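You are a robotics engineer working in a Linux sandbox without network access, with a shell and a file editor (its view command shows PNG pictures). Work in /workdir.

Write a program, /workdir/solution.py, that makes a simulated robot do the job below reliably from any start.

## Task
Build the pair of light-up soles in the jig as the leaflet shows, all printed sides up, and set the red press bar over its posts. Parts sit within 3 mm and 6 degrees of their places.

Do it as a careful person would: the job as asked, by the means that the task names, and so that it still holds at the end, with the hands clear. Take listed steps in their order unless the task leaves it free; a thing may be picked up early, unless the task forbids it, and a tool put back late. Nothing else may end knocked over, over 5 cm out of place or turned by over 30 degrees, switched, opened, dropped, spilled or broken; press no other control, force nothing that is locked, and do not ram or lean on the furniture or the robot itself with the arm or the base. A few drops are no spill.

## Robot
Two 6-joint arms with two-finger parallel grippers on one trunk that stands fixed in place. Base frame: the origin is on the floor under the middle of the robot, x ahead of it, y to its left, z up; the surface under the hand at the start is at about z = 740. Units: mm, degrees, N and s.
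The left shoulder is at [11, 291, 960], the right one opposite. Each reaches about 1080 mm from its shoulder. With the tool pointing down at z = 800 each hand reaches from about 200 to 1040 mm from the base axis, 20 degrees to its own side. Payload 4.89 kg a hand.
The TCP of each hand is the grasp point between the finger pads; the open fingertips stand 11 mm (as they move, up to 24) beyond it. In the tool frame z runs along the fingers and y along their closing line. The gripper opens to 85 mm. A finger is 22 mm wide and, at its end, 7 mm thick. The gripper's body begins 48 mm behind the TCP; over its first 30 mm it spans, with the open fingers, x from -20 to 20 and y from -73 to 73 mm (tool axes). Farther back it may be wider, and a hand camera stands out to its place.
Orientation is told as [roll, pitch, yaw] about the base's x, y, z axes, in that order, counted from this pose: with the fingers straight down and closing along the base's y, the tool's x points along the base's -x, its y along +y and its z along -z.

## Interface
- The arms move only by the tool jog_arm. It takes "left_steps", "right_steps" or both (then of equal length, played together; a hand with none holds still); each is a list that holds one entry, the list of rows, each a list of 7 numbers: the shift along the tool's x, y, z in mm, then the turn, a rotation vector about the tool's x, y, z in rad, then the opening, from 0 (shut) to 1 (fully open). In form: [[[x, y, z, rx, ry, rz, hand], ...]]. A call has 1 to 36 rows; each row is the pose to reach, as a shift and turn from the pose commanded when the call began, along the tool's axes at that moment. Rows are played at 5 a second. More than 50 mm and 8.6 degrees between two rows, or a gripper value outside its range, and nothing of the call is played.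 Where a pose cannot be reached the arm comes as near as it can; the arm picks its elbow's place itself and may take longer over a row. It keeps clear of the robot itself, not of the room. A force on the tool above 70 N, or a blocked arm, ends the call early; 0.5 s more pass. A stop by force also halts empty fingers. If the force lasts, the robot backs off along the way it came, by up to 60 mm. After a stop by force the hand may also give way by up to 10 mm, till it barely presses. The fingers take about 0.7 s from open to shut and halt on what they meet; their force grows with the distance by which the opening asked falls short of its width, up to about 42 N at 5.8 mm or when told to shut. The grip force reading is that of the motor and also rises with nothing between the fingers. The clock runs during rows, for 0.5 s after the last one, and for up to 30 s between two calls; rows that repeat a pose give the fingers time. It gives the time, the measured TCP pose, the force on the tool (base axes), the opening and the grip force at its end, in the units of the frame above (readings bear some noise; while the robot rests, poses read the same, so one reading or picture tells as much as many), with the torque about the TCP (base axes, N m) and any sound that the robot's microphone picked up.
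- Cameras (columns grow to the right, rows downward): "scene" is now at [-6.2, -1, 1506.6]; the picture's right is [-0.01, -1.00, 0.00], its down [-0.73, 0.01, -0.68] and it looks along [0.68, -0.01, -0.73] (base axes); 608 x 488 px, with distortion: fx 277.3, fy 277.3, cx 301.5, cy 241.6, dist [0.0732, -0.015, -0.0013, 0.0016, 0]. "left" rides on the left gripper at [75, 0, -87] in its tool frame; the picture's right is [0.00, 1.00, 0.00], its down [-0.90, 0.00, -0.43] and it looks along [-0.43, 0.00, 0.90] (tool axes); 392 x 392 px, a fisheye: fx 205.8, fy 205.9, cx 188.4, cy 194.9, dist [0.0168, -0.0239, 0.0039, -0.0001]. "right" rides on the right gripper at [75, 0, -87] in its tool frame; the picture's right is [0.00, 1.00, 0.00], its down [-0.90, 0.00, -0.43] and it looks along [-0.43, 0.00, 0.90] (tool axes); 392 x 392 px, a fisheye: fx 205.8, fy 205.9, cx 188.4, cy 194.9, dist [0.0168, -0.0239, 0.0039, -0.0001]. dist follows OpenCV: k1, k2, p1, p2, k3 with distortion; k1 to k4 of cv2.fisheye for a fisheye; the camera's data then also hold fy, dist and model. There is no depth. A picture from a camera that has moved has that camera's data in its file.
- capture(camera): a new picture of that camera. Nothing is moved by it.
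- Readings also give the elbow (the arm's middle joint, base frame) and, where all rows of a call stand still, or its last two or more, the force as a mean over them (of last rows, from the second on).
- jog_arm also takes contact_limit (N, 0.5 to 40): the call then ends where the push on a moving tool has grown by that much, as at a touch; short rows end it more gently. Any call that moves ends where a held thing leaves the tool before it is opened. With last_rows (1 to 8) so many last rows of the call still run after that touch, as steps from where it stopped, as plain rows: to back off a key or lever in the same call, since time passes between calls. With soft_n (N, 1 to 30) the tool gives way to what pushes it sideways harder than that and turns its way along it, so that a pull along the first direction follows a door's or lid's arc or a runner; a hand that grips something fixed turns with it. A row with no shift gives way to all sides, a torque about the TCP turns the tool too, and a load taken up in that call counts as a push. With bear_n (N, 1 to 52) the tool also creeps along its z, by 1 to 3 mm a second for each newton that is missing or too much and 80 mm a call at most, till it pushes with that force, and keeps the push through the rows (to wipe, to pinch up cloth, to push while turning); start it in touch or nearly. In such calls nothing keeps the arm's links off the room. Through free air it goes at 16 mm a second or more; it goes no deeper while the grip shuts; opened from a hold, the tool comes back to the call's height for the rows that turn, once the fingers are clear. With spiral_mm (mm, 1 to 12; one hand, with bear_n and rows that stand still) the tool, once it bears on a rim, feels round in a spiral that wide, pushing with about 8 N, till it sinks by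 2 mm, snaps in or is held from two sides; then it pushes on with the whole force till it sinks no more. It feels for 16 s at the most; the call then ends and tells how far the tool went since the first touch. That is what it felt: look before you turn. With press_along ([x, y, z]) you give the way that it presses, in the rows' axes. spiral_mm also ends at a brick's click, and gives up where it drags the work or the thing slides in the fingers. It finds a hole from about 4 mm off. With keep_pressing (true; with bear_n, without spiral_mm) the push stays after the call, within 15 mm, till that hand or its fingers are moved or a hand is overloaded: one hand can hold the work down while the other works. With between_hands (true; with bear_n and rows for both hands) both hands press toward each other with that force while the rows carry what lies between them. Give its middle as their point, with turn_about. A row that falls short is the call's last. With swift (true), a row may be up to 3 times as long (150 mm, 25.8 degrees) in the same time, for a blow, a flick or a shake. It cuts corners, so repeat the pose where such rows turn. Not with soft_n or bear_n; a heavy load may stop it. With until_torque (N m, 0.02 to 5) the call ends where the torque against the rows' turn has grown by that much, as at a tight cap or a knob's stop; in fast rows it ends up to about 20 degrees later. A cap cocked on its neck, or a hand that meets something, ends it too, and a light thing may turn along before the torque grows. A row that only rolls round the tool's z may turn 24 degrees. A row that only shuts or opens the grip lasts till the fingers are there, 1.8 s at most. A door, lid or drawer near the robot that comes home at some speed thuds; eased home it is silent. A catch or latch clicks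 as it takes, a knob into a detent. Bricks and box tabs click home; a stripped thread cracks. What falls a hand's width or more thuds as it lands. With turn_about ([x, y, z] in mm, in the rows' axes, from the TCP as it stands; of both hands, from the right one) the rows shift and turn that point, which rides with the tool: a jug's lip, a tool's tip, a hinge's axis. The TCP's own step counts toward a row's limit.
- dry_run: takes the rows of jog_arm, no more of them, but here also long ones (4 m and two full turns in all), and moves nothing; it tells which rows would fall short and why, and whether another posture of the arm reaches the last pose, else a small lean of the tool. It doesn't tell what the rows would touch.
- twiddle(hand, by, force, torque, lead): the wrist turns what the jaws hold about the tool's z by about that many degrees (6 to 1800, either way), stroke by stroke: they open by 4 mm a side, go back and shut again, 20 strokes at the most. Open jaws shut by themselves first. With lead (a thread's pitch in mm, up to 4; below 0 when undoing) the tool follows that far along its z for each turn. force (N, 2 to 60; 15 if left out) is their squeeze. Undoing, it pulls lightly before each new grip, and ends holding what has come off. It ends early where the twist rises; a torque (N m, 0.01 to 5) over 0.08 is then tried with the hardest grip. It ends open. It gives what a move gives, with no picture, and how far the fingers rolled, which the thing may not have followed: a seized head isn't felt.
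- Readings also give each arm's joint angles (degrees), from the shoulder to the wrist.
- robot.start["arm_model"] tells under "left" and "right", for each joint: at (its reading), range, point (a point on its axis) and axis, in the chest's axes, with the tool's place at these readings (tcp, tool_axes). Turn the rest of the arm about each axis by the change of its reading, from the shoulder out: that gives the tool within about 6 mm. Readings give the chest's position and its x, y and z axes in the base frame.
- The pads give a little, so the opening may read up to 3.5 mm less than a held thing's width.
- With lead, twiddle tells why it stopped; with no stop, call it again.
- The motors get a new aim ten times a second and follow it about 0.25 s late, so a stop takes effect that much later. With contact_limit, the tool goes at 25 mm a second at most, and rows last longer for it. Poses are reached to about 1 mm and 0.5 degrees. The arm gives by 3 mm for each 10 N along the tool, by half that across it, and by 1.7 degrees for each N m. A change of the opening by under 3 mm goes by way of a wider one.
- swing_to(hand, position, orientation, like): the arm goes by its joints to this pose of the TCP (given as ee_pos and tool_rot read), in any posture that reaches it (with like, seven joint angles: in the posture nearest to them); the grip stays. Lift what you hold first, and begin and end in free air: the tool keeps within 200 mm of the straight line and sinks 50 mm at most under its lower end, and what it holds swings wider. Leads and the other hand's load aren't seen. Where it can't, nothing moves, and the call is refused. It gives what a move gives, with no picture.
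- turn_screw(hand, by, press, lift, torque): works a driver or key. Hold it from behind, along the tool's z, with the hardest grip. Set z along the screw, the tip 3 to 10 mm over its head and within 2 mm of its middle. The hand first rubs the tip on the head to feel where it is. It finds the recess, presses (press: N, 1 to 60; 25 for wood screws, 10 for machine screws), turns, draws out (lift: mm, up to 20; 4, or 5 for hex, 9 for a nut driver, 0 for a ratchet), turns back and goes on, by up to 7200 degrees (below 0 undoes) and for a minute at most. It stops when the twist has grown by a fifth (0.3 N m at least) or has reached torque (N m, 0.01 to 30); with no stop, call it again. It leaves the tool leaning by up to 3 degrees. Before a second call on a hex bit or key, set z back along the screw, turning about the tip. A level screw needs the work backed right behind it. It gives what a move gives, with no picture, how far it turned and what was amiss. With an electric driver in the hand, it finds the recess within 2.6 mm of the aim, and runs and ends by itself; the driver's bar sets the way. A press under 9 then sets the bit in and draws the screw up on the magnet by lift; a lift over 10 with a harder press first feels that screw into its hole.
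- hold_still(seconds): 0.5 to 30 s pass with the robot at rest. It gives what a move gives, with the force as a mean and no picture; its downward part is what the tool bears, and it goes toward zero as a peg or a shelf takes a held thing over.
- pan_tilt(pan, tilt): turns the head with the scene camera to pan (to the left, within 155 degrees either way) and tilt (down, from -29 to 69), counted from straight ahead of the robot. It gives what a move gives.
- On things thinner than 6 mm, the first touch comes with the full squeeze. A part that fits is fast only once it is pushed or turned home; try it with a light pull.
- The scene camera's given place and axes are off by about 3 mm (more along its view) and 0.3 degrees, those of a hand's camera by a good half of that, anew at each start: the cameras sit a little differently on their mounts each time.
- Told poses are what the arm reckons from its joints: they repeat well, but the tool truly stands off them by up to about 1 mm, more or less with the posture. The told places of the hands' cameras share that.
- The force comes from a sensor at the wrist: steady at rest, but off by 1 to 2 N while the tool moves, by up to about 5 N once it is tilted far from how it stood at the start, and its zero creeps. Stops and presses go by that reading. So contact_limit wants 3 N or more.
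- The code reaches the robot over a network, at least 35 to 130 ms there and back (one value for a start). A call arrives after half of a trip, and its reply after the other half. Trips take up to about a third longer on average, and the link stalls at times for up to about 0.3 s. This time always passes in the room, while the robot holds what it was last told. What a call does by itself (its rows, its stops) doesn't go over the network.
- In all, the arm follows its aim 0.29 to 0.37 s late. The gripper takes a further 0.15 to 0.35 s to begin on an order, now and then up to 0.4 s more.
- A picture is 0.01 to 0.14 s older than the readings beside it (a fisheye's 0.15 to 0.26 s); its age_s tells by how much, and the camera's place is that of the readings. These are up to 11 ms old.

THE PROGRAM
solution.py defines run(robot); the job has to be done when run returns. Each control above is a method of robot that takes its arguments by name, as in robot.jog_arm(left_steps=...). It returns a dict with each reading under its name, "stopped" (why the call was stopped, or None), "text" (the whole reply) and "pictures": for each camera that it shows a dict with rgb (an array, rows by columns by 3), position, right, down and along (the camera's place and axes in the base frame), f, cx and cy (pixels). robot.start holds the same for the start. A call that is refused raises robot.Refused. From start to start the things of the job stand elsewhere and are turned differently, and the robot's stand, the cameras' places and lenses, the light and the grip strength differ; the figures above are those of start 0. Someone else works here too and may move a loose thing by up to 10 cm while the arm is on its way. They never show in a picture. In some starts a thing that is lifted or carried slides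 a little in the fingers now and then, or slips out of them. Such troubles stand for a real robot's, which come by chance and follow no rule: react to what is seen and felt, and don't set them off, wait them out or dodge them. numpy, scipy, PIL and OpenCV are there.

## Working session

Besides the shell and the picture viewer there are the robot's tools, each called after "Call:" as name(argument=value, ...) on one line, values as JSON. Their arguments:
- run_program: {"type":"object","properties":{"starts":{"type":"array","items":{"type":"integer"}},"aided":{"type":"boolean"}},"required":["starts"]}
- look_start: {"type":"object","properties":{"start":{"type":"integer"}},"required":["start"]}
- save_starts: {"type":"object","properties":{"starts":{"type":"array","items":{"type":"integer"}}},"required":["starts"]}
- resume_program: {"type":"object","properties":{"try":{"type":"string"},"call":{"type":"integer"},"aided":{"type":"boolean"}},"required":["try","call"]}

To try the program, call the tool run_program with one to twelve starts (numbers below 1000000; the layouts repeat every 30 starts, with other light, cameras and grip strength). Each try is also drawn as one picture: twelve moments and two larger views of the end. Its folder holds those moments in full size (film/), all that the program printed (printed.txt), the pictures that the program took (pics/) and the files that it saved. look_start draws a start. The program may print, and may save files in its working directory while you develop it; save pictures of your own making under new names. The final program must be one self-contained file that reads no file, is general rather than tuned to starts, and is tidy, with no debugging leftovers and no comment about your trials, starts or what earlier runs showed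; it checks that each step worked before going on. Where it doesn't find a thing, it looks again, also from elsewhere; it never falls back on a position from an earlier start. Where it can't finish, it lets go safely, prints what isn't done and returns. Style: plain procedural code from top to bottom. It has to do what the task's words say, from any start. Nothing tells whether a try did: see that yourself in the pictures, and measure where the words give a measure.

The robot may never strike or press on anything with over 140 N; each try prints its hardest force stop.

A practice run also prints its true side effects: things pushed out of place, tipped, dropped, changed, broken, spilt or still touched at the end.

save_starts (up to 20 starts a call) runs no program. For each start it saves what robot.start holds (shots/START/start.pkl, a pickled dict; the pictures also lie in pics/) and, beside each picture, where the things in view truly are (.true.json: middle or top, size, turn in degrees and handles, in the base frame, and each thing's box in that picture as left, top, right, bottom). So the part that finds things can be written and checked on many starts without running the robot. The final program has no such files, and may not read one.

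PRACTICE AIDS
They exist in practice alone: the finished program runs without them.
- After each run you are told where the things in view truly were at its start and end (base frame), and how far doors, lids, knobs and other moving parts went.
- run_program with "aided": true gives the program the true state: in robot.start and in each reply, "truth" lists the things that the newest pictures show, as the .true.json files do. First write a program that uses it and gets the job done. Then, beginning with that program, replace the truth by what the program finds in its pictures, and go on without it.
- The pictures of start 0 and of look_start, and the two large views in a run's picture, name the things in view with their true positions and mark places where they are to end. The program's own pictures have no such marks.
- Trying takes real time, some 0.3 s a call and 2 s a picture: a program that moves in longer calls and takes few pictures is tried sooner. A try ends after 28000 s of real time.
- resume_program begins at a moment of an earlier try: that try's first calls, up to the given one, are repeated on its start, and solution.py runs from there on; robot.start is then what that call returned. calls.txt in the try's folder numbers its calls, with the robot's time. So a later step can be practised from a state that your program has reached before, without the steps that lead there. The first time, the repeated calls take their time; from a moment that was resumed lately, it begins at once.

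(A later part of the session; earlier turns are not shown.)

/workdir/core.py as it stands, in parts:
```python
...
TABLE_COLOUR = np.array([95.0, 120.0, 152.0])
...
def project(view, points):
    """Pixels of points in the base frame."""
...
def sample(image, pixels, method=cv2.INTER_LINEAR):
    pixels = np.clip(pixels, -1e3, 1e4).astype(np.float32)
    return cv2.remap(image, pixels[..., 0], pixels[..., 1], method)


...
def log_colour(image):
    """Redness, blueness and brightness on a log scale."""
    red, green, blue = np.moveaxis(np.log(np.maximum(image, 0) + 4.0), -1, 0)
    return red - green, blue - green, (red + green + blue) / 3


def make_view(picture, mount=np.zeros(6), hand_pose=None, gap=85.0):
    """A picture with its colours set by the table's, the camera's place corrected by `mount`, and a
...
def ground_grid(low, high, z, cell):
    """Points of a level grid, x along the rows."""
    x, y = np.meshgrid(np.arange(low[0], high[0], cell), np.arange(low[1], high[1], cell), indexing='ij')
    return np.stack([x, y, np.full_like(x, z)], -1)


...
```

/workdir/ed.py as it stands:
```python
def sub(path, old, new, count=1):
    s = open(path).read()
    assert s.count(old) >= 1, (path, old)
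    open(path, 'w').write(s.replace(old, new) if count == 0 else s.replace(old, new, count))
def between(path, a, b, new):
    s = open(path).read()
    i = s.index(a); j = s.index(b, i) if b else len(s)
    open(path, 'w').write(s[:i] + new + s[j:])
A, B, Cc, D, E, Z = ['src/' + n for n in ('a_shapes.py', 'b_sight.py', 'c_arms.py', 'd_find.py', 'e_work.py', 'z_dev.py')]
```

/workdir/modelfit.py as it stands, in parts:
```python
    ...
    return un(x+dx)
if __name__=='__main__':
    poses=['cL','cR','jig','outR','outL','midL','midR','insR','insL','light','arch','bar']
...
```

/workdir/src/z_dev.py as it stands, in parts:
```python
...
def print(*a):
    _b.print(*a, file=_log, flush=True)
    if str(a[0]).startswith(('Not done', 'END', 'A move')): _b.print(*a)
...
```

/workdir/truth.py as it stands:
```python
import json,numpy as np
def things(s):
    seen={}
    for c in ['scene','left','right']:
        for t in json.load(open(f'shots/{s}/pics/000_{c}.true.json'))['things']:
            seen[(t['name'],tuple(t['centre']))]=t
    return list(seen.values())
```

View /workdir/keep436/006_scene.png

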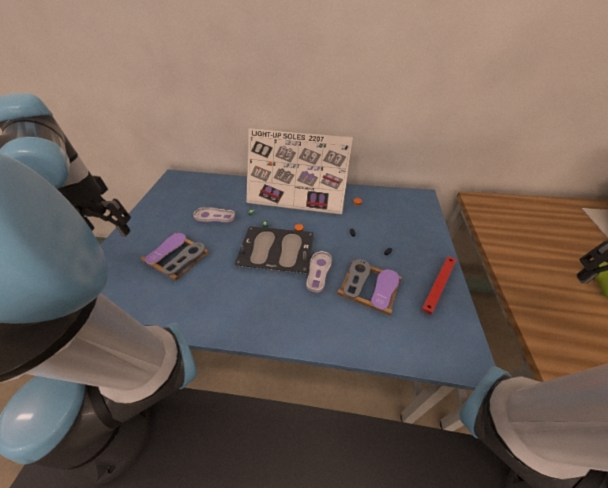

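```bash
cd /workdir && cat > t_wb.py <<'E'
import json, glob, numpy as np, cv2, sys, pickle
from PIL import Image
import core
from core import *
np.set_printoptions(precision=2, suppress=True, linewidth=200)
def load(j):
    m=json.load(open(j)); m['rgb']=np.array(Image.open(j.replace('json','png')).convert('RGB')); m.setdefault('model','pinhole'); m.setdefault('fy',m['f']); return m
def geo(m):
    v=make_view(m); img=m['rgb'].astype(np.float32)
    g=ground_grid((450,-400),(900,600),740,5.0); px=project(v,g).reshape(-1,2)
    ok=(px>2).all(1)&(px[:,0]<img.shape[1]-3)&(px[:,1]<img.shape[0]-3)
    c=sample(cv2.GaussianBlur(img,(0,0),1.0),px[ok][None])[0]
    r,b,br=log_colour(c); d=b-r
    top=np.percentile(d[br>3.6],60)
    return np.median(c[(np.abs(d-top)<0.08)&(br>3.6)],axis=0), np.median(v['image']/np.maximum(img,1),axis=(0,1))
if __name__=='__main__':
  for cam in ('scene','left','right'):
    R=[]
    for d in sorted(glob.glob('shots/*'),key=lambda p:int(p[6:])):
        c,gain=geo(load(f'{d}/pics/000_{cam}.json')); r,b,br=log_colour(c)
        e=np.array(log_colour(c*gain))-log_colour(TABLE_COLOUR)
        R.append((int(d[6:]),b-r,b,r,br,*e))
    R=np.array(R); print(cam,'d,b,r,bright,err: mean',R[:,1:].mean(0),'sd',R[:,1:].std(0),'\n  min',R[:,1:].min(0),'max',R[:,1:].max(0))
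    print(R[np.argsort(R[:,1])[:4]])
E
python3 t_wb.py
```

```text
scene d,b,r,bright,err: mean [ 0.49  0.25 -0.24  4.56  0.01  0.   -0.08] sd [0.06 0.03 0.03 0.07 0.02 0.01 0.04] 
  min [ 0.22  0.13 -0.34  4.39 -0.01 -0.1  -0.32] max [ 0.64  0.31 -0.09  4.7   0.13  0.02 -0.02]
[[ 436.      0.22    0.13   -0.09    4.5     0.13   -0.1    -0.32]
 [  18.      0.39    0.21   -0.18    4.58    0.01    0.     -0.08]
 [1002.      0.39    0.22   -0.18    4.54    0.      0.01   -0.06]
 [   0.      0.42    0.21   -0.21    4.59    0.01    0.     -0.06]]
left d,b,r,bright,err: mean [ 0.49  0.24 -0.24  4.77 -0.01  0.01 -0.07] sd [0.05 0.02 0.03 0.09 0.01 0.01 0.04] 
  min [ 0.39  0.19 -0.33  4.58 -0.02 -0.   -0.2 ] max [ 0.62  0.29 -0.19  5.11  0.    0.02 -0.  ]
[[1015.      0.39    0.2    -0.19    4.81   -0.      0.01   -0.02]
 [  28.      0.4     0.21   -0.19    4.94   -0.      0.01   -0.  ]
 [  34.      0.41    0.21   -0.19    4.76   -0.      0.01   -0.2 ]
 [1005.      0.42    0.19   -0.22    4.93    0.      0.01   -0.02]]
right d,b,r,bright,err: mean [ 0.46  0.23 -0.23  4.79 -0.    0.   -0.02] sd [0.05 0.02 0.03 0.09 0.01 0.01 0.04] 
  min [ 0.35  0.18 -0.31  4.49 -0.02 -0.01 -0.13] max [ 0.59  0.28 -0.17  4.93  0.01  0.02  0.04]
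[[ 436.      0.35    0.18   -0.17    4.68   -0.01    0.     -0.05]
 [1005.      0.37    0.19   -0.19    4.84   -0.      0.     -0.03]
 [  23.      0.38    0.18   -0.2     4.77   -0.      0.01   -0.08]
 [1002.      0.39    0.19   -0.19    4.75   -0.01    0.01   -0.02]]
```

```bash
cd /workdir && cat > t_wb2.py <<'E'
from t_wb import *
import random
def old(image):
    r,b,br=log_colour(cv2.GaussianBlur(image,(0,0),1.0)); t=(b-r>0.3)&(b>0.1)&(br>3.8)
    return np.median(image[t],axis=0) if t.sum()>1000 else TABLE_COLOUR, t.mean()
def new(image):
    r,b,br=log_colour(cv2.GaussianBlur(image,(0,0),1.0))
    cool=np.where(br>3.8,b-r,-1.0)
    table=cool>=np.median(cool[cool>=np.percentile(cool,97)-0.2])-0.17
    return np.median(image[table],axis=0)
js=[j for j in glob.glob('runs/04[234]_*/pics/*.json') if 'true' not in j and '000_' not in j]
R=[]
for j in js:
    im=load(j)['rgb'].astype(np.float32); o,share=old(im); n=new(im)
    R.append((*(np.array(log_colour(n))-log_colour(o)),share,'scene' in j, np.subtract(*log_colour(n)[1::-1])))
R=np.array(R); print(len(R))
for s in (0,1):
    Q=R[R[:,4]==s]; print('scene' if s else 'hand','mean',Q[:,:3].mean(0).round(3).tolist(),'sd',Q[:,:3].std(0).round(3).tolist(),'share min',Q[:,3].min(),np.percentile(Q[:,3],[1,10,50]))
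for i in np.argsort(-np.abs(R[:,:3]).max(1))[:14]: print(js[i],R[i])
E
python3 t_wb2.py
```

```text
2250
hand mean [0.001, -0.0, -0.0] sd [0.011, 0.006, 0.011] share min 0.12002811328613078 [0.2  0.29 0.39]
scene mean [0.007, -0.007, -0.016] sd [0.031, 0.028, 0.059] share min 0.0 [0.   0.2  0.23]
runs/044_start436/pics/012_scene.json [ 0.13 -0.1  -0.24  0.    1.    0.22]
runs/044_start436/pics/009_scene.json [ 0.13 -0.1  -0.24  0.    1.    0.22]
runs/044_start436/pics/006_scene.json [ 0.12 -0.12 -0.24  0.    1.    0.21]
runs/042_start317/pics/094_left.json [-0.09  0.01  0.16  0.53  0.    0.71]
runs/042_start317/pics/279_left.json [-0.06 -0.    0.15  0.51  0.    0.7 ]
runs/042_start317/pics/096_left.json [-0.08 -0.01  0.14  0.49  0.    0.69]
runs/042_start317/pics/289_left.json [-0.04 -0.    0.13  0.52  0.    0.7 ]
runs/042_start317/pics/196_left.json [-0.04 -0.01  0.11  0.59  0.    0.69]
runs/042_start317/pics/220_left.json [-0.05 -0.    0.11  0.52  0.    0.71]
runs/042_start317/pics/124_left.json [-0.04 -0.01  0.09  0.52  0.    0.71]
runs/042_start317/pics/099_left.json [-0.02 -0.01  0.09  0.56  0.    0.69]
runs/042_start304/pics/399_right.json [0.09 0.04 0.02 0.27 0.   0.3 ]
runs/042_start317/pics/172_left.json [-0.05 -0.    0.09  0.51  0.    0.71]
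runs/042_start304/pics/393_right.json [0.08 0.03 0.02 0.3  0.   0.29]
```

```bash
cd /workdir && md5sum solution.py final_v3.py && grep -n "def make_view" -A45 src/b_sight.py && grep -n "TABLE_COLOUR\|def log_colour" -A3 src/*.py && cat t_wb2.py && cat t_436.py
```

```text
0040859af585bde8770ae254f8e35ccc  solution.py
0040859af585bde8770ae254f8e35ccc  final_v3.py
66:def make_view(picture, mount=np.zeros(6), hand_pose=None, gap=85.0):
67-    """A picture with its colours set by the table's, the camera's place corrected by `mount`, and a
68-    mask of the pixels that don't show the gripper."""
69-    view = {key: picture[key] for key in ('f', 'fy', 'cx', 'cy', 'dist', 'model')}
70-    view['told'] = np.eye(4)
71-    view['told'][:3, :3] = Rotation.from_matrix(
72-        np.array([picture['right'], picture['down'], picture['along']], float).T).as_matrix()
73-    view['told'][:3, 3] = picture['position']
74-    view['camera'] = view['told'] @ frame(*mount)
75-    image = np.asarray(picture['rgb'], np.float32)
76-    redness, blueness, brightness = log_colour(cv2.GaussianBlur(image, (0, 0), 1.0))
77-    table = (blueness - redness > 0.3) & (blueness > 0.1) & (brightness > 3.8)
78-    if table.sum() > 1000:
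79-        image = image * (TABLE_COLOUR / np.median(image[table], axis=0)).astype(np.float32)
80-    view['image'] = image
81-    clear = np.ones(image.shape[:2], np.uint8)
82-    if hand_pose is not None:
83-        rows, columns = np.indices(clear.shape)
84-        lens = np.hypot(columns - view['cx'], rows - view['cy']) > 1.03 * view['f']
85-        clear[lens] = 0
86-        for block in gripper_blocks(gap):
87-            cover(view, clear, carry(hand_pose, block))
88-    view['clear'] = clear
89-    return view
90-
91-
92-def hide_leaflet(view, leaflet):
93-    """Mask the leaflet, whose print shows the parts too."""
94-    if leaflet is not None:
95-        for y in np.linspace(-LEAFLET_HALF, LEAFLET_HALF, 7)[:-1]:
96-            strip = [(z * LEAFLET_SLOPE, y + dy, z) for dy in (0, LEAFLET_HALF / 3)
97-                     for z in np.linspace(8, LEAFLET_TOP, 6)]
98-            cover(view, view['clear'], carry(leaflet, strip))
99-    return view
100-
101-
102-def colour_layer(view, colour):
103-    """How much each pixel has the colour, from 0 to 1."""
104-    close = view['model'] == 'fisheye'
105-    image = cv2.GaussianBlur(view['image'], (0, 0), 0.8) if close else view['image']
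106-    red, blue, bright = (a - b for a, b in zip(log_colour(image), log_colour(TABLE_COLOUR)))
107-
108-    def ramp(value, low, high):
109-        return np.clip((value - low) / (high - low), 0, 1)
110-
111-    table = ramp(np.hypot(red, blue), 0.17, 0.09)
src/b_sight.py:3:TABLE_COLOUR = np.array([95.0, 120.0, 152.0])
src/b_sight.py-4-# How far the fingertips stand beyond the TCP, by opening.
src/b_sight.py-5-TIP_REACH = ([0, 9, 21, 34.5, 47, 59, 72.4, 85.2], [23.6, 23.9, 23.7, 22.8, 21.0, 18.6, 15.1, 10.5])
src/b_sight.py-6-# The turn after which a thing looks the same, and the steps in which its pattern is turned.
--
src/b_sight.py:60:def log_colour(image):
src/b_sight.py-61-    """Redness, blueness and brightness on a log scale."""
src/b_sight.py-62-    red, green, blue = np.moveaxis(np.log(np.maximum(image, 0) + 4.0), -1, 0)
src/b_sight.py-63-    return red - green, blue - green, (red + green + blue) / 3
--
src/b_sight.py:79:        image = image * (TABLE_COLOUR / np.median(image[table], axis=0)).astype(np.float32)
src/b_sight.py-80-    view['image'] = image
src/b_sight.py-81-    clear = np.ones(image.shape[:2], np.uint8)
src/b_sight.py-82-    if hand_pose is not None:
--
src/b_sight.py:106:    red, blue, bright = (a - b for a, b in zip(log_colour(image), log_colour(TABLE_COLOUR)))
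src/b_sight.py-107-
src/b_sight.py-108-    def ramp(value, low, high):
src/b_sight.py-109-        return np.clip((value - low) / (high - low), 0, 1)
from t_wb import *
import random
def old(image):
    r,b,br=log_colour(cv2.GaussianBlur(image,(0,0),1.0)); t=(b-r>0.3)&(b>0.1)&(br>3.8)
    return np.median(image[t],axis=0) if t.sum()>1000 else TABLE_COLOUR, t.mean()
def new(image):
    r,b,br=log_colour(cv2.GaussianBlur(image,(0,0),1.0))
    cool=np.where(br>3.8,b-r,-1.0)
    table=cool>=np.median(cool[cool>=np.percentile(cool,97)-0.2])-0.17
    return np.median(image[table],axis=0)
js=[j for j in glob.glob('runs/04[234]_*/pics/*.json') if 'true' not in j and '000_' not in j]
R=[]
for j in js:
    im=load(j)['rgb'].astype(np.float32); o,share=old(im); n=new(im)
    R.append((*(np.array(log_colour(n))-log_colour(o)),share,'scene' in j, np.subtract(*log_colour(n)[1::-1])))
R=np.array(R); print(len(R))
for s in (0,1):
    Q=R[R[:,4]==s]; print('scene' if s else 'hand','mean',Q[:,:3].mean(0).round(3).tolist(),'sd',Q[:,:3].std(0).round(3).tolist(),'share min',Q[:,3].min(),np.percentile(Q[:,3],[1,10,50]))
for i in np.argsort(-np.abs(R[:,:3]).max(1))[:14]: print(js[i],R[i])
import json, glob, numpy as np, cv2
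from PIL import Image
from core import *
np.set_printoptions(precision=2, suppress=True)
rows=[]
for j in sorted(glob.glob('keep436/*scene.json'))[1:]:
    m=json.load(open(j)); m['rgb']=np.array(Image.open(j.replace('json','png')).convert('RGB')); m.setdefault('model','pinhole')
    v=make_view(m)
    print(j, m['f'], detect(v,'jig',WORK_LOW,WORK_HIGH,4.0,count=2))
    g=ground_grid((500,0),(830,400),750,1.0); px=project(v,g)
    L=[sample(m['rgb'].astype(np.float32),px),sample(v['image'],px)]+[np.dstack([sample(colour_layer(v,c),px)*255]*3) for c in ('dark','pale')]
    rows.append(np.hstack([l[::-1,::-1] for l in L]))
cv2.imwrite('v/m.png',np.vstack(rows[:2]).clip(0,255).astype(np.uint8)[...,::-1])
```

```bash
cd /workdir && cat t_wb.py && sed -n 102,140p src/b_sight.py && ls runs | tail -40 && ls keep436 | head -30 && nproc
```

```text
import json, glob, numpy as np, cv2, sys, pickle
from PIL import Image
import core
from core import *
np.set_printoptions(precision=2, suppress=True, linewidth=200)
def load(j):
    m=json.load(open(j)); m['rgb']=np.array(Image.open(j.replace('json','png')).convert('RGB')); m.setdefault('model','pinhole'); m.setdefault('fy',m['f']); return m
def geo(m):
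    v=make_view(m); img=m['rgb'].astype(np.float32)
    g=ground_grid((450,-400),(900,600),740,5.0); px=project(v,g).reshape(-1,2)
    ok=(px>2).all(1)&(px[:,0]<img.shape[1]-3)&(px[:,1]<img.shape[0]-3)
    c=sample(cv2.GaussianBlur(img,(0,0),1.0),px[ok][None])[0]
    r,b,br=log_colour(c); d=b-r
    top=np.percentile(d[br>3.6],60)
    return np.median(c[(np.abs(d-top)<0.08)&(br>3.6)],axis=0), np.median(v['image']/np.maximum(img,1),axis=(0,1))
if __name__=='__main__':
  for cam in ('scene','left','right'):
    R=[]
    for d in sorted(glob.glob('shots/*'),key=lambda p:int(p[6:])):
        c,gain=geo(load(f'{d}/pics/000_{cam}.json')); r,b,br=log_colour(c)
        e=np.array(log_colour(c*gain))-log_colour(TABLE_COLOUR)
        R.append((int(d[6:]),b-r,b,r,br,*e))
    R=np.array(R); print(cam,'d,b,r,bright,err: mean',R[:,1:].mean(0),'sd',R[:,1:].std(0),'\n  min',R[:,1:].min(0),'max',R[:,1:].max(0))
    print(R[np.argsort(R[:,1])[:4]])
def colour_layer(view, colour):
    """How much each pixel has the colour, from 0 to 1."""
    close = view['model'] == 'fisheye'
    image = cv2.GaussianBlur(view['image'], (0, 0), 0.8) if close else view['image']
    red, blue, bright = (a - b for a, b in zip(log_colour(image), log_colour(TABLE_COLOUR)))

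    def ramp(value, low, high):
        return np.clip((value - low) / (high - low), 0, 1)

    table = ramp(np.hypot(red, blue), 0.17, 0.09)
    neutral = ramp(np.hypot(red - 0.21, blue + 0.18), 0.19, 0.11)
    layer = {
        'table': lambda: table,
        'edge': lambda: ramp(np.hypot(*np.gradient(cv2.GaussianBlur(bright, (0, 0), 0.6))), 0.01, 0.03)
        * (1 - cv2.dilate(table, np.ones((7, 7), np.uint8))),
        'pale': lambda: neutral * ramp(bright, -0.45, -0.2),
        'grey': lambda: neutral * ramp(bright, -0.45, -0.2) * ramp(bright + 3 * red, 1.1, 0.9),
        'white': lambda: neutral * ramp(bright + 3 * red, 0.7, 0.95) * ramp(bright, -0.45, -0.2),
        'dark': lambda: neutral * ramp(bright, 0.1, -0.15),
        'black': lambda: ramp(image.max(-1), 105, 75) * (ramp(red - blue, 0.03, 0.15) if close else 1.0)
        * ramp(red - blue, 0.85, 0.6),
        'purple': lambda: ramp(red + blue, 0.2, 0.4) * ramp(blue, -0.08, 0.04),
        'green': lambda: ramp(-red - blue, 0.15, 0.4) * ramp(red, 0.2, 0.1),
        'orange': lambda: ramp(blue, -0.6, -0.85) * ramp(red, 0.55, 0.68) * ramp(bright, -0.7, -0.45),
        'red': lambda: ramp(red, 0.7, 1.0) * ramp(blue, -0.75, -0.55),
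    }[colour]()
    return (layer * view['clear']).astype(np.float32)


def hide_hand(view, pose):
    """Mask a hand in the head camera's picture."""
    for low, high, behind in ((-25, 50, 25), (50, 330, 110)):
        cover(view, view['clear'], carry(pose, list(itertools.product((-behind, 45), (-80, 80), (low, high)))))


def ground_grid(low, high, z, cell):
    """Points of a level grid, x along the rows."""
    x, y = np.meshgrid(np.arange(low[0], high[0], cell), np.arange(low[1], high[1], cell), indexing='ij')
    return np.stack([x, y, np.full_like(x, z)], -1)
040_start243
040_start244
040_start245
040_start246
040_start247
040_start248
040_start249
041_start244
042_start244
042_start304
042_start305
042_start307
042_start309
042_start312
042_start315
042_start317
042_start321
042_start324
042_start325
042_start329
043_start420
043_start421
043_start422
043_start423
043_start424
043_start425
043_start426
043_start427
043_start428
043_start429
044_start430
044_start431
044_start432
044_start433
044_start434
044_start435
044_start436
044_start437
044_start438
044_start439
000_left.json
000_left.png
000_right.json
000_right.png
000_scene.json
000_scene.png
006_scene.json
006_scene.png
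009_scene.json
009_scene.png
012_scene.json
012_scene.png
2
```

```bash
cd /workdir && cat > t_wb3.py <<'E'
from t_wb import *
def masks(image):
    r,b,br=log_colour(cv2.GaussianBlur(image,(0,0),1.0)); t=(b-r>0.3)&(b>0.1)&(br>3.8)
    cool=np.where(br>3.8,b-r,-1.0)
    n=cool>=np.median(cool[cool>=np.percentile(cool,97)-0.2])-0.17
    # variant: seed = coolest pixels; table = near seed in (r,b)
    seed=cool>=np.percentile(cool,97)-0.1
    m=(np.hypot(r-np.median(r[seed]),b-np.median(b[seed]))<0.13)&(br>3.8)
    return t,n,m
rows=[]
for j in glob.glob('runs/042_start304/pics/39[39]_right.json')+sorted(glob.glob('runs/042_start317/pics/*left.json'))[5:6]+['keep436/006_scene.json']:
    if 'true' in j: continue
    im=load(j)['rgb'].astype(np.float32)
    ms=masks(im)
    print(j,[np.array(log_colour(np.median(im[m],axis=0))) if m.any() else None for m in ms])
    rows.append(np.hstack([cv2.resize(x,(300,300)) for x in [im]+[im*m[...,None] for m in ms]]))
cv2.imwrite('v/m.png',np.vstack(rows).clip(0,255).astype(np.uint8)[...,::-1])
E
python3 t_wb3.py
```

```text
runs/042_start304/pics/393_right.json [array([-0.16,  0.19,  4.81], dtype=float32), array([-0.08,  0.22,  4.83], dtype=float32), array([-0.15,  0.18,  4.85], dtype=float32)]
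runs/042_start304/pics/399_right.json [array([-0.16,  0.18,  4.83], dtype=float32), array([-0.08,  0.22,  4.85], dtype=float32), array([-0.16,  0.18,  4.87], dtype=float32)]
runs/042_start317/pics/078_left.json [array([-0.36,  0.32,  4.73], dtype=float32), array([-0.37,  0.32,  4.76], dtype=float32), array([-0.37,  0.32,  4.76], dtype=float32)]
keep436/006_scene.json [array([-0.2 ,  0.11,  4.46], dtype=float32), array([-0.11,  0.11,  4.58], dtype=float32), array([-0.11,  0.11,  4.58], dtype=float32)]
```

View /workdir/v/m.png

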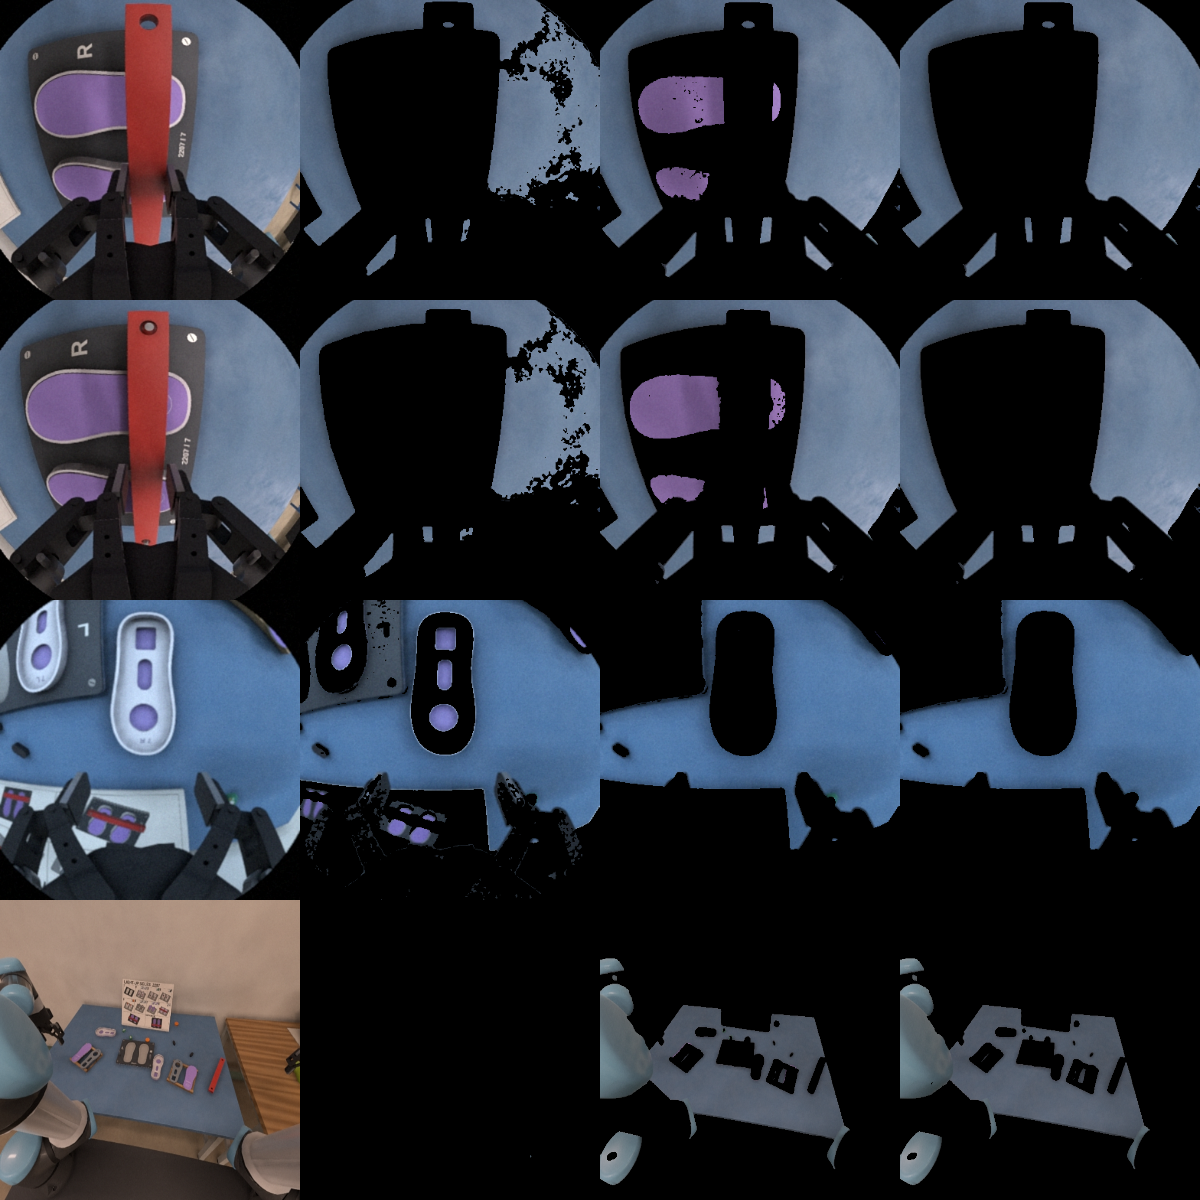

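```bash
cd /workdir && cat > t_wb4.py <<'E'
from t_wb import *
def old(image):
    r,b,br=log_colour(cv2.GaussianBlur(image,(0,0),1.0)); t=(b-r>0.3)&(b>0.1)&(br>3.8)
    return np.median(image[t],axis=0) if t.sum()>1000 else TABLE_COLOUR, t.mean()
def new(image):
    r,b,br=log_colour(cv2.GaussianBlur(image,(0,0),1.0))
    cool=np.where(br>3.8,b-r,-1.0)
    seed=cool>=np.percentile(cool,97)-0.1
    m=(np.hypot(r-np.median(r[seed]),b-np.median(b[seed]))<0.13)&(br>3.8)
    return np.median(image[m],axis=0), m.mean()
js=[j for j in glob.glob('runs/04[234]_*/pics/*.json') if 'true' not in j]
R=[]
for j in js:
    im=load(j)['rgb'].astype(np.float32); o,share=old(im); n,sh2=new(im)
    R.append((*(np.array(log_colour(n))-log_colour(o)),share,'scene' in j, np.subtract(*log_colour(n)[1::-1]),sh2))
R=np.array(R); print(len(R))
for s in (0,1):
    Q=R[R[:,4]==s]; print('scene' if s else 'hand','mean',Q[:,:3].mean(0).round(3).tolist(),'sd',Q[:,:3].std(0).round(3).tolist(),'share min',Q[:,6].min(),np.percentile(Q[:,6],[1,10,50]))
for i in np.argsort(-np.abs(R[:,:2]).max(1))[:20]: print(js[i],R[i])
print()
for i in np.argsort(-np.abs(R[:,2]))[:12]: print(js[i],R[i])
E
time python3 t_wb4.py
```

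```text
2346
hand mean [-0.001, -0.001, 0.0] sd [0.008, 0.005, 0.011] share min 0.13457934194085797 [0.21 0.31 0.4 ]
scene mean [0.006, -0.005, -0.012] sd [0.028, 0.024, 0.053] share min 0.18383641609145815 [0.19 0.2  0.23]
runs/044_start436/pics/009_scene.json [ 0.13 -0.1  -0.24  0.    1.    0.22  0.29]
runs/044_start436/pics/012_scene.json [ 0.13 -0.1  -0.24  0.    1.    0.22  0.27]
runs/044_start436/pics/000_scene.json [ 0.13 -0.09 -0.24  0.    1.    0.23  0.26]
runs/044_start436/pics/006_scene.json [ 0.12 -0.12 -0.24  0.    1.    0.21  0.24]
runs/042_start317/pics/094_left.json [-0.09  0.01  0.16  0.53  0.    0.71  0.31]
runs/042_start317/pics/096_left.json [-0.08 -0.01  0.14  0.49  0.    0.69  0.28]
runs/042_start317/pics/181_left.json [-0.07 -0.03  0.06  0.52  0.    0.71  0.36]
runs/042_start317/pics/279_left.json [-0.06 -0.    0.15  0.51  0.    0.7   0.28]
runs/042_start312/pics/053_left.json [-0.06 -0.03  0.01  0.21  0.    0.57  0.15]
runs/042_start309/pics/431_right.json [-0.06 -0.05  0.    0.42  0.    0.51  0.33]
runs/042_start309/pics/425_right.json [-0.06 -0.03  0.    0.42  0.    0.51  0.35]
runs/042_start312/pics/059_left.json [-0.05 -0.04  0.01  0.2   0.    0.57  0.15]
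runs/042_start309/pics/370_right.json [-0.05 -0.03  0.    0.49  0.    0.55  0.4 ]
runs/042_start317/pics/220_left.json [-0.05 -0.    0.11  0.52  0.    0.71  0.34]
runs/042_start317/pics/172_left.json [-0.05  0.01  0.09  0.51  0.    0.72  0.33]
runs/042_start317/pics/124_left.json [-0.04 -0.01  0.09  0.52  0.    0.71  0.33]
runs/044_start435/pics/443_right.json [-0.04 -0.02  0.    0.45  0.    0.52  0.37]
runs/044_start435/pics/448_right.json [-0.04 -0.04  0.01  0.44  0.    0.52  0.35]
runs/042_start317/pics/147_left.json [-0.04 -0.01  0.08  0.53  0.    0.71  0.35]
runs/044_start435/pics/407_right.json [-0.04 -0.04 -0.01  0.6   0.    0.54  0.52]

runs/044_start436/pics/000_scene.json [ 0.13 -0.09 -0.24  0.    1.    0.23  0.26]
runs/044_start436/pics/009_scene.json [ 0.13 -0.1  -0.24  0.    1.    0.22  0.29]
runs/044_start436/pics/012_scene.json [ 0.13 -0.1  -0.24  0.    1.    0.22  0.27]
runs/044_start436/pics/006_scene.json [ 0.12 -0.12 -0.24  0.    1.    0.21  0.24]
runs/042_start317/pics/094_left.json [-0.09  0.01  0.16  0.53  0.    0.71  0.31]
runs/042_start317/pics/279_left.json [-0.06 -0.    0.15  0.51  0.    0.7   0.28]
runs/042_start317/pics/096_left.json [-0.08 -0.01  0.14  0.49  0.    0.69  0.28]
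runs/042_start317/pics/289_left.json [-0.04 -0.    0.13  0.52  0.    0.7   0.35]
runs/042_start317/pics/196_left.json [-0.04 -0.01  0.11  0.59  0.    0.69  0.35]
runs/042_start317/pics/220_left.json [-0.05 -0.    0.11  0.52  0.    0.71  0.34]
runs/042_start317/pics/124_left.json [-0.04 -0.01  0.09  0.52  0.    0.71  0.33]
runs/042_start317/pics/099_left.json [-0.02 -0.01  0.09  0.56  0.    0.69  0.35]
real	0m53.348s
user	0m51.329s
sys	0m1.307s
```

```bash
cd /workdir && python3 - <<'E'
from ed import *
sub(B,'''    image = np.asarray(picture['rgb'], np.float32)
    redness, blueness, brightness = log_colour(cv2.GaussianBlur(image, (0, 0), 1.0))
    table = (blueness - redness > 0.3) & (blueness > 0.1) & (brightness > 3.8)
    if table.sum() > 1000:
        image = image * (TABLE_COLOUR / np.median(image[table], axis=0)).astype(np.float32)
    view['image'] = image
''','''    view['image'] = image = balanced(np.asarray(picture['rgb'], np.float32))
''')
sub(B,'''def make_view(picture,''','''def balanced(image):
    """The picture without its colour cast. Under any cast the blue table is the coolest large thing in view."""
    redness, blueness, brightness = log_colour(cv2.GaussianBlur(image, (0, 0), 1.0))
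    lit = brightness > min(3.8, np.median(brightness))
    coolness = np.where(lit, blueness - redness, -9.0)
    coolest = coolness >= np.percentile(coolness, 97) - 0.1
    table = lit & (np.hypot(redness - np.median(redness[coolest]), blueness - np.median(blueness[coolest])) < 0.13)
    if table.sum() < 1000:
        return image
    return image * (TABLE_COLOUR / np.maximum(np.median(image[table], axis=0), 1.0)).astype(np.float32)


def make_view(picture,''')
E
cat build.sh; ls t_*.py; sed -n 1,80p src/d_find.py
```

```text
#!/bin/bash
# build.sh dev|final [mode]
cd /workdir
cat src/a_shapes.py src/b_sight.py src/c_arms.py src/d_find.py src/e_work.py > core.py
if [ "$1" = dev ]; then (cat core.py; echo "EXTRA_LOG = (); MODE = '$2'"; cat src/z_dev.py) > solution.py; else cp core.py solution.py; fi
python3 -c "import ast,sys; ast.parse(open('/workdir/solution.py').read())" && echo built
t_436.py
t_adj.py
t_arch.py
t_arch2.py
t_arch3.py
t_arch4.py
t_blot.py
t_blot2.py
t_close.py
t_col.py
t_dims.py
t_disc.py
t_edge.py
t_fp.py
t_held.py
t_id.py
t_jigarch.py
t_jigarch2.py
t_jigarch3.py
t_lean.py
t_lean2.py
t_lean3.py
t_lean4.py
t_lean5.py
t_mask.py
t_plan.py
t_plan2.py
t_pp.py
t_print.py
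t_prof.py
t_scene.py
t_seatcol.py
t_stack.py
t_stack2.py
t_wb.py
t_wb2.py
t_wb3.py
t_wb4.py
t_where.py
# ---------------------------------------------------------------- finding things

WORK_LOW, WORK_HIGH = np.array([330.0, -620.0]), np.array([1110.0, 800.0])
LEAST_SCORE, FAIR_SCORE = 0.3, 0.45
LEAST_QUALITY, FAIR_QUALITY, GOOD_QUALITY = 0.45, 0.55, 0.72
# How far the numbers of a pose may be off: for a thing on its usual support, and for one that may
# lie on anything.
LYING, ANYHOW = (8, 8, 0.7, 10, 0.3, 0.3), (8, 8, 10, 10, 8, 8)


def usual_base(kind):
    """How high over the table a loose part lies: the thin layers lie on rests."""
    return REST_TOP if kind in THIN else 0.0


def table_outline(view):
    """The hull of the table's top in the base frame."""
    grid = ground_grid(WORK_LOW - 100, WORK_HIGH + 100, TABLE, 5.0)
    blue = (sample(colour_layer(view, 'table'), project(view, grid)) > 0.5).astype(np.uint8)
    _, labels, stats, _ = cv2.connectedComponentsWithStats(cv2.erode(blue, np.ones((3, 3), np.uint8)))
    if len(stats) < 2:
        return cv2.convexHull(grid[..., :2].reshape(-1, 2).astype(np.float32))
    return cv2.convexHull(grid[labels == 1 + stats[1:, cv2.CC_STAT_AREA].argmax(), :2].astype(np.float32))


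def on_table(rig, point, margin=0.0):
    return cv2.pointPolygonTest(rig['table'], (float(point[0]), float(point[1])), True) >= margin


def survey(rig):
    """Take the arms out of the way and a new picture of the whole table. The jig, once a hand has
    measured it, shows how far the head camera is off."""
    for hand in SIDES:
        park(rig, hand)
    picture = rig['robot'].capture(camera='scene')['pictures']['scene']
    view = make_view(picture)
    view['camera'][:2, 3] += rig['head_shift']
    hide_leaflet(view, rig['leaflet'])
    for hand in SIDES:
        hide_hand(view, tcp(rig, hand))
    rig.update(overview=view, spots={}, set_down=[])
    return view


def find_fixtures(rig):
    """Find the jig, the leaflet and the table with the head camera. Gives the jig's rough pose."""
    for pan, tilt in ((8, 46), (-12, 42), (28, 42)):
        for hand in SIDES:
            park(rig, hand)
        rig['reading'] = rig['robot'].pan_tilt(pan=pan, tilt=tilt)
        rig['reading'] = rig['robot'].hold_still(seconds=0.5)
        view = survey(rig)
        jig_score, jig = detect(view, 'jig', WORK_LOW, WORK_HIGH, 4.0, count=1)[0]
        if jig_score > 0.55:
            score, leaflet = detect(view, 'leaflet', jig[:2] + [100, -400], jig[:2] + [500, 400], 5.0, count=1)[0]
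            rig['table'] = table_outline(view)
            rig['leaflet'] = leaflet if score > 0.55 else None
            hide_leaflet(view, rig['leaflet'])
            return jig
    return None


def calibrate(rig, hand, rough):
    """Measure the jig as this arm reckons it, and how the camera truly sits on the hand: from views
    with the wrist at three turns, and a touch that tells the height of the jig's top."""
    park(rig, other(hand))
    above = np.r_[rough[:2], TRAVEL + 25, rough[3], 0, 0]
    while not feasible(rig, hand, above):
        above = drawn_in(rig, hand, above, 10)
    views = []
    for turn in np.array([-85, 85, 0]) * SIDES[hand]:
        travel(rig, hand, above + [0, 0, 0, turn, 0, 0], opening=FULL_OPENING, rest=3)
        views.append(look(rig, hand))
    model = edge_model('jig')
    guess = detect(views[-1], 'jig', rough[:2] - 60, rough[:2] + 60, 2.5, count=1)[0][1]
    jig, quality = fit(views[-1:], model, guess, (8, 8, 3, 5, 0.3, 0.3), reaches=(8, 6, 4, 2.5))
    if quality < LEAST_QUALITY:
        return False
    spots = [within(jig, [x, y, TRAVEL - TABLE]) for x, y in ((-40, 0), (-75, 0), (-5, 104 * SIDES[hand]))]
    spot = next((np.r_[s[:4], 0, 0] for s in spots if feasible(rig, hand, np.r_[s[:4], 0, 0])), None)
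```

```bash
cd /workdir && python3 - <<'E'
from ed import *
sub(B,"    lit = brightness > min(3.8, np.median(brightness))\n","    lit = brightness > 3.8\n")
sub(B,"    return image * (TABLE_COLOUR / np.maximum(np.median(image[table], axis=0), 1.0)).astype(np.float32)\n","    return image * (TABLE_COLOUR / np.median(image[table], axis=0)).astype(np.float32)\n")
E
./build.sh final; awk 'length>120' solution.py; python3 t_436.py; python3 t_wb.py; cat t_scene.py
```

```text
built
keep436/006_scene.json 274.9 [(0.8787764310836792, array([670.2, 200.2, 740. ,   1. ,   0. ,   0. ])), (0.5476852655410767, array([666.2,  92.2, 740. ,  -2. ,   0. ,   0. ]))]
keep436/009_scene.json 274.9 [(0.8794806003570557, array([670.2, 200.2, 740. ,   1. ,   0. ,   0. ])), (0.5558962225914001, array([666.2,  92.2, 740. ,  -2. ,   0. ,   0. ]))]
keep436/012_scene.json 274.9 [(0.8696606159210205, array([670.2, 204.2, 740. ,   1. ,   0. ,   0. ])), (0.5566623210906982, array([670.2,  96.2, 740. ,   1. ,   0. ,   0. ]))]
scene d,b,r,bright,err: mean [ 0.49  0.25 -0.24  4.56  0.01  0.   -0.07] sd [0.06 0.03 0.03 0.07 0.01 0.01 0.02] 
  min [ 0.22  0.13 -0.34  4.39 -0.01 -0.01 -0.14] max [ 0.64  0.31 -0.09  4.7   0.03  0.02 -0.02]
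[[ 436.      0.22    0.13   -0.09    4.5     0.01   -0.01   -0.08]
 [  18.      0.39    0.21   -0.18    4.58   -0.     -0.01   -0.08]
 [1002.      0.39    0.22   -0.18    4.54   -0.01   -0.     -0.06]
 [   0.      0.42    0.21   -0.21    4.59    0.01    0.     -0.06]]
left d,b,r,bright,err: mean [ 0.49  0.24 -0.24  4.77 -0.01  0.01 -0.07] sd [0.05 0.02 0.03 0.09 0.01 0.01 0.04] 
  min [ 0.39  0.19 -0.33  4.58 -0.02 -0.   -0.19] max [ 0.62  0.29 -0.19  5.11  0.01  0.02  0.  ]
[[1015.      0.39    0.2    -0.19    4.81   -0.      0.01   -0.02]
 [  28.      0.4     0.21   -0.19    4.94   -0.01   -0.      0.  ]
 [  34.      0.41    0.21   -0.19    4.76    0.01    0.01   -0.19]
 [1005.      0.42    0.19   -0.22    4.93   -0.      0.     -0.02]]
right d,b,r,bright,err: mean [ 0.46  0.23 -0.23  4.79 -0.    0.   -0.02] sd [0.05 0.02 0.03 0.09 0.01 0.01 0.04] 
  min [ 0.35  0.18 -0.31  4.49 -0.02 -0.01 -0.12] max [ 0.59  0.28 -0.17  4.93  0.01  0.02  0.05]
[[ 436.      0.35    0.18   -0.17    4.68   -0.02    0.01   -0.07]
 [1005.      0.37    0.19   -0.19    4.84   -0.      0.     -0.03]
 [  23.      0.38    0.18   -0.2     4.77   -0.01    0.01   -0.07]
 [1002.      0.39    0.19   -0.19    4.75   -0.01    0.01   -0.02]]
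import pickle, numpy as np, collections, sys, itertools, core as C
from truth import things
np.set_printoptions(precision=2, suppress=True, linewidth=200)
res=collections.defaultdict(list)
kinds=[k for k in C.STEPS if len(sys.argv)<2 or any(a in k for a in sys.argv[1:])]
for s in range(0,40):
    st=pickle.load(open(f'shots/{s}/start.pkl','rb')); pic=st['pictures']['scene']; T=things(s)
    v=C.make_view(pic)
    jg=C.detect(v,'jig',C.WORK_LOW,C.WORK_HIGH,4,count=1)[0][1]
    lf=C.detect(v,'leaflet',jg[:2]+[100,-400],jg[:2]+[500,400],5,count=1)[0][1]
    rig=dict(table=C.table_outline(v),done=[])
    C.hide_leaflet(v,lf)

    line=''
    for k in kinds:
        tr=[t for t in T if k in t['name']]
        M=C.loose_matches(rig,v,k,C.WORK_LOW,C.WORK_HIGH,3.0)
        for t in tr:
            d=[np.linalg.norm(m[1][:2]-t['centre'][:2]) for m in M]+[99]; i=int(np.argmin(d))
            if d[i]<22: res[k,'hit'].append(M[i][0])
            if d[i]>=22 or i>=len(tr): line+=f" [{k} rank {i} d {d[i]:.0f} {M[i][0] if i<len(M) else 0:.2f} at {t['centre'][:2]}]"
        res[k,'false'].append(max([m[0] for m in M if min(np.linalg.norm(m[1][:2]-t['centre'][:2]) for t in tr)>25]+[0]))
    if line: print(s,line)
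for k in sorted(res): print(k,np.percentile(res[k],[0,10,50,90,100]).round(2))
```

View /workdir/v/m.png

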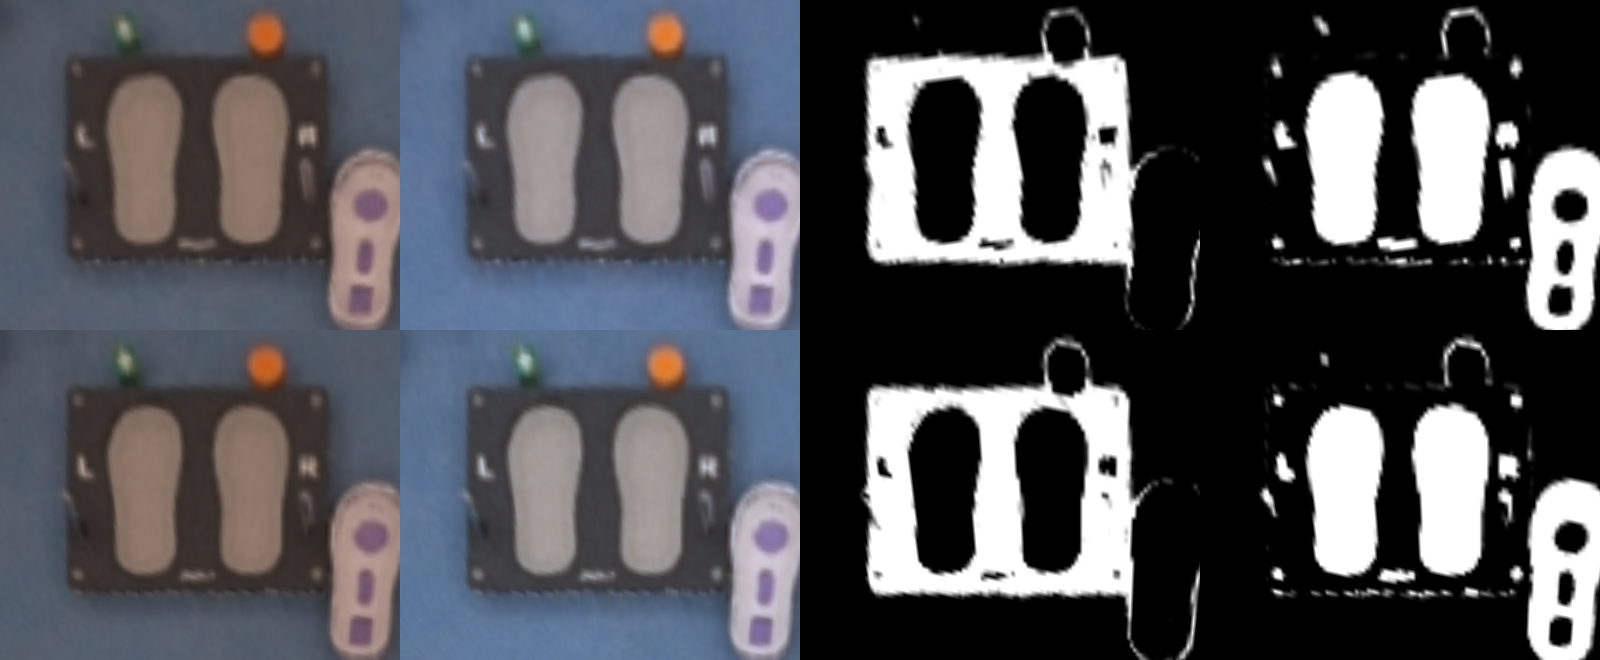

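```bash
cd /workdir && sed -i 's/for s in range(0,40):/for s in list(range(0,40))+[436]:/' t_scene.py && time python3 t_scene.py; cp solution.py final_v4.py; md5sum solution.py
```

```text
e9b56b5c129b35ceb2a68d69dd9f0a4b  solution.py
Traceback (most recent call last):
  File "/workdir/t_scene.py", line 17, in <module>
    M=C.loose_matches(rig,v,k,C.WORK_LOW,C.WORK_HIGH,3.0)
  File "/workdir/core.py", line 820, in loose_matches
    if kind == 'arch support' and rig['astray'] and view['model'] == 'fisheye':
                                  ~~~^^^^^^^^^^
KeyError: 'astray'

real	0m3.852s
user	0m3.889s
sys	0m0.161s
```

```bash
cd /workdir && sed -i "s/done=\[\])/done=[],astray=[],leaflet=lf)/" t_scene.py && time python3 t_scene.py
```

```text
7  [toe cushion rank 1 d 99 0.00 at [849.0, 132.0]]
('arch support', 'false') [0.51 0.55 0.59 0.64 0.67]
('arch support', 'hit') [0.65 0.77 0.89 0.92 0.94]
('insole', 'false') [0.45 0.46 0.49 0.51 0.51]
('insole', 'hit') [0.73 0.79 0.89 0.93 0.96]
('light module', 'false') [0. 0. 0. 0. 0.]
('light module', 'hit') [0.47 0.62 0.68 0.73 0.76]
('midsole', 'false') [0.35 0.35 0.36 0.37 0.38]
('midsole', 'hit') [0.69 0.72 0.76 0.8  0.82]
('outsole', 'false') [0.33 0.34 0.35 0.37 0.38]
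('outsole', 'hit') [0.47 0.59 0.71 0.75 0.8 ]
('press bar', 'false') [0.37 0.5  0.57 0.59 0.6 ]
('press bar', 'hit') [0.66 0.8  0.88 0.92 0.93]
('toe cushion', 'false') [0. 0. 0. 0. 0.]
('toe cushion', 'hit') [0.41 0.53 0.68 0.77 0.82]
real	3m52.924s
user	3m48.028s
sys	0m5.343s
```

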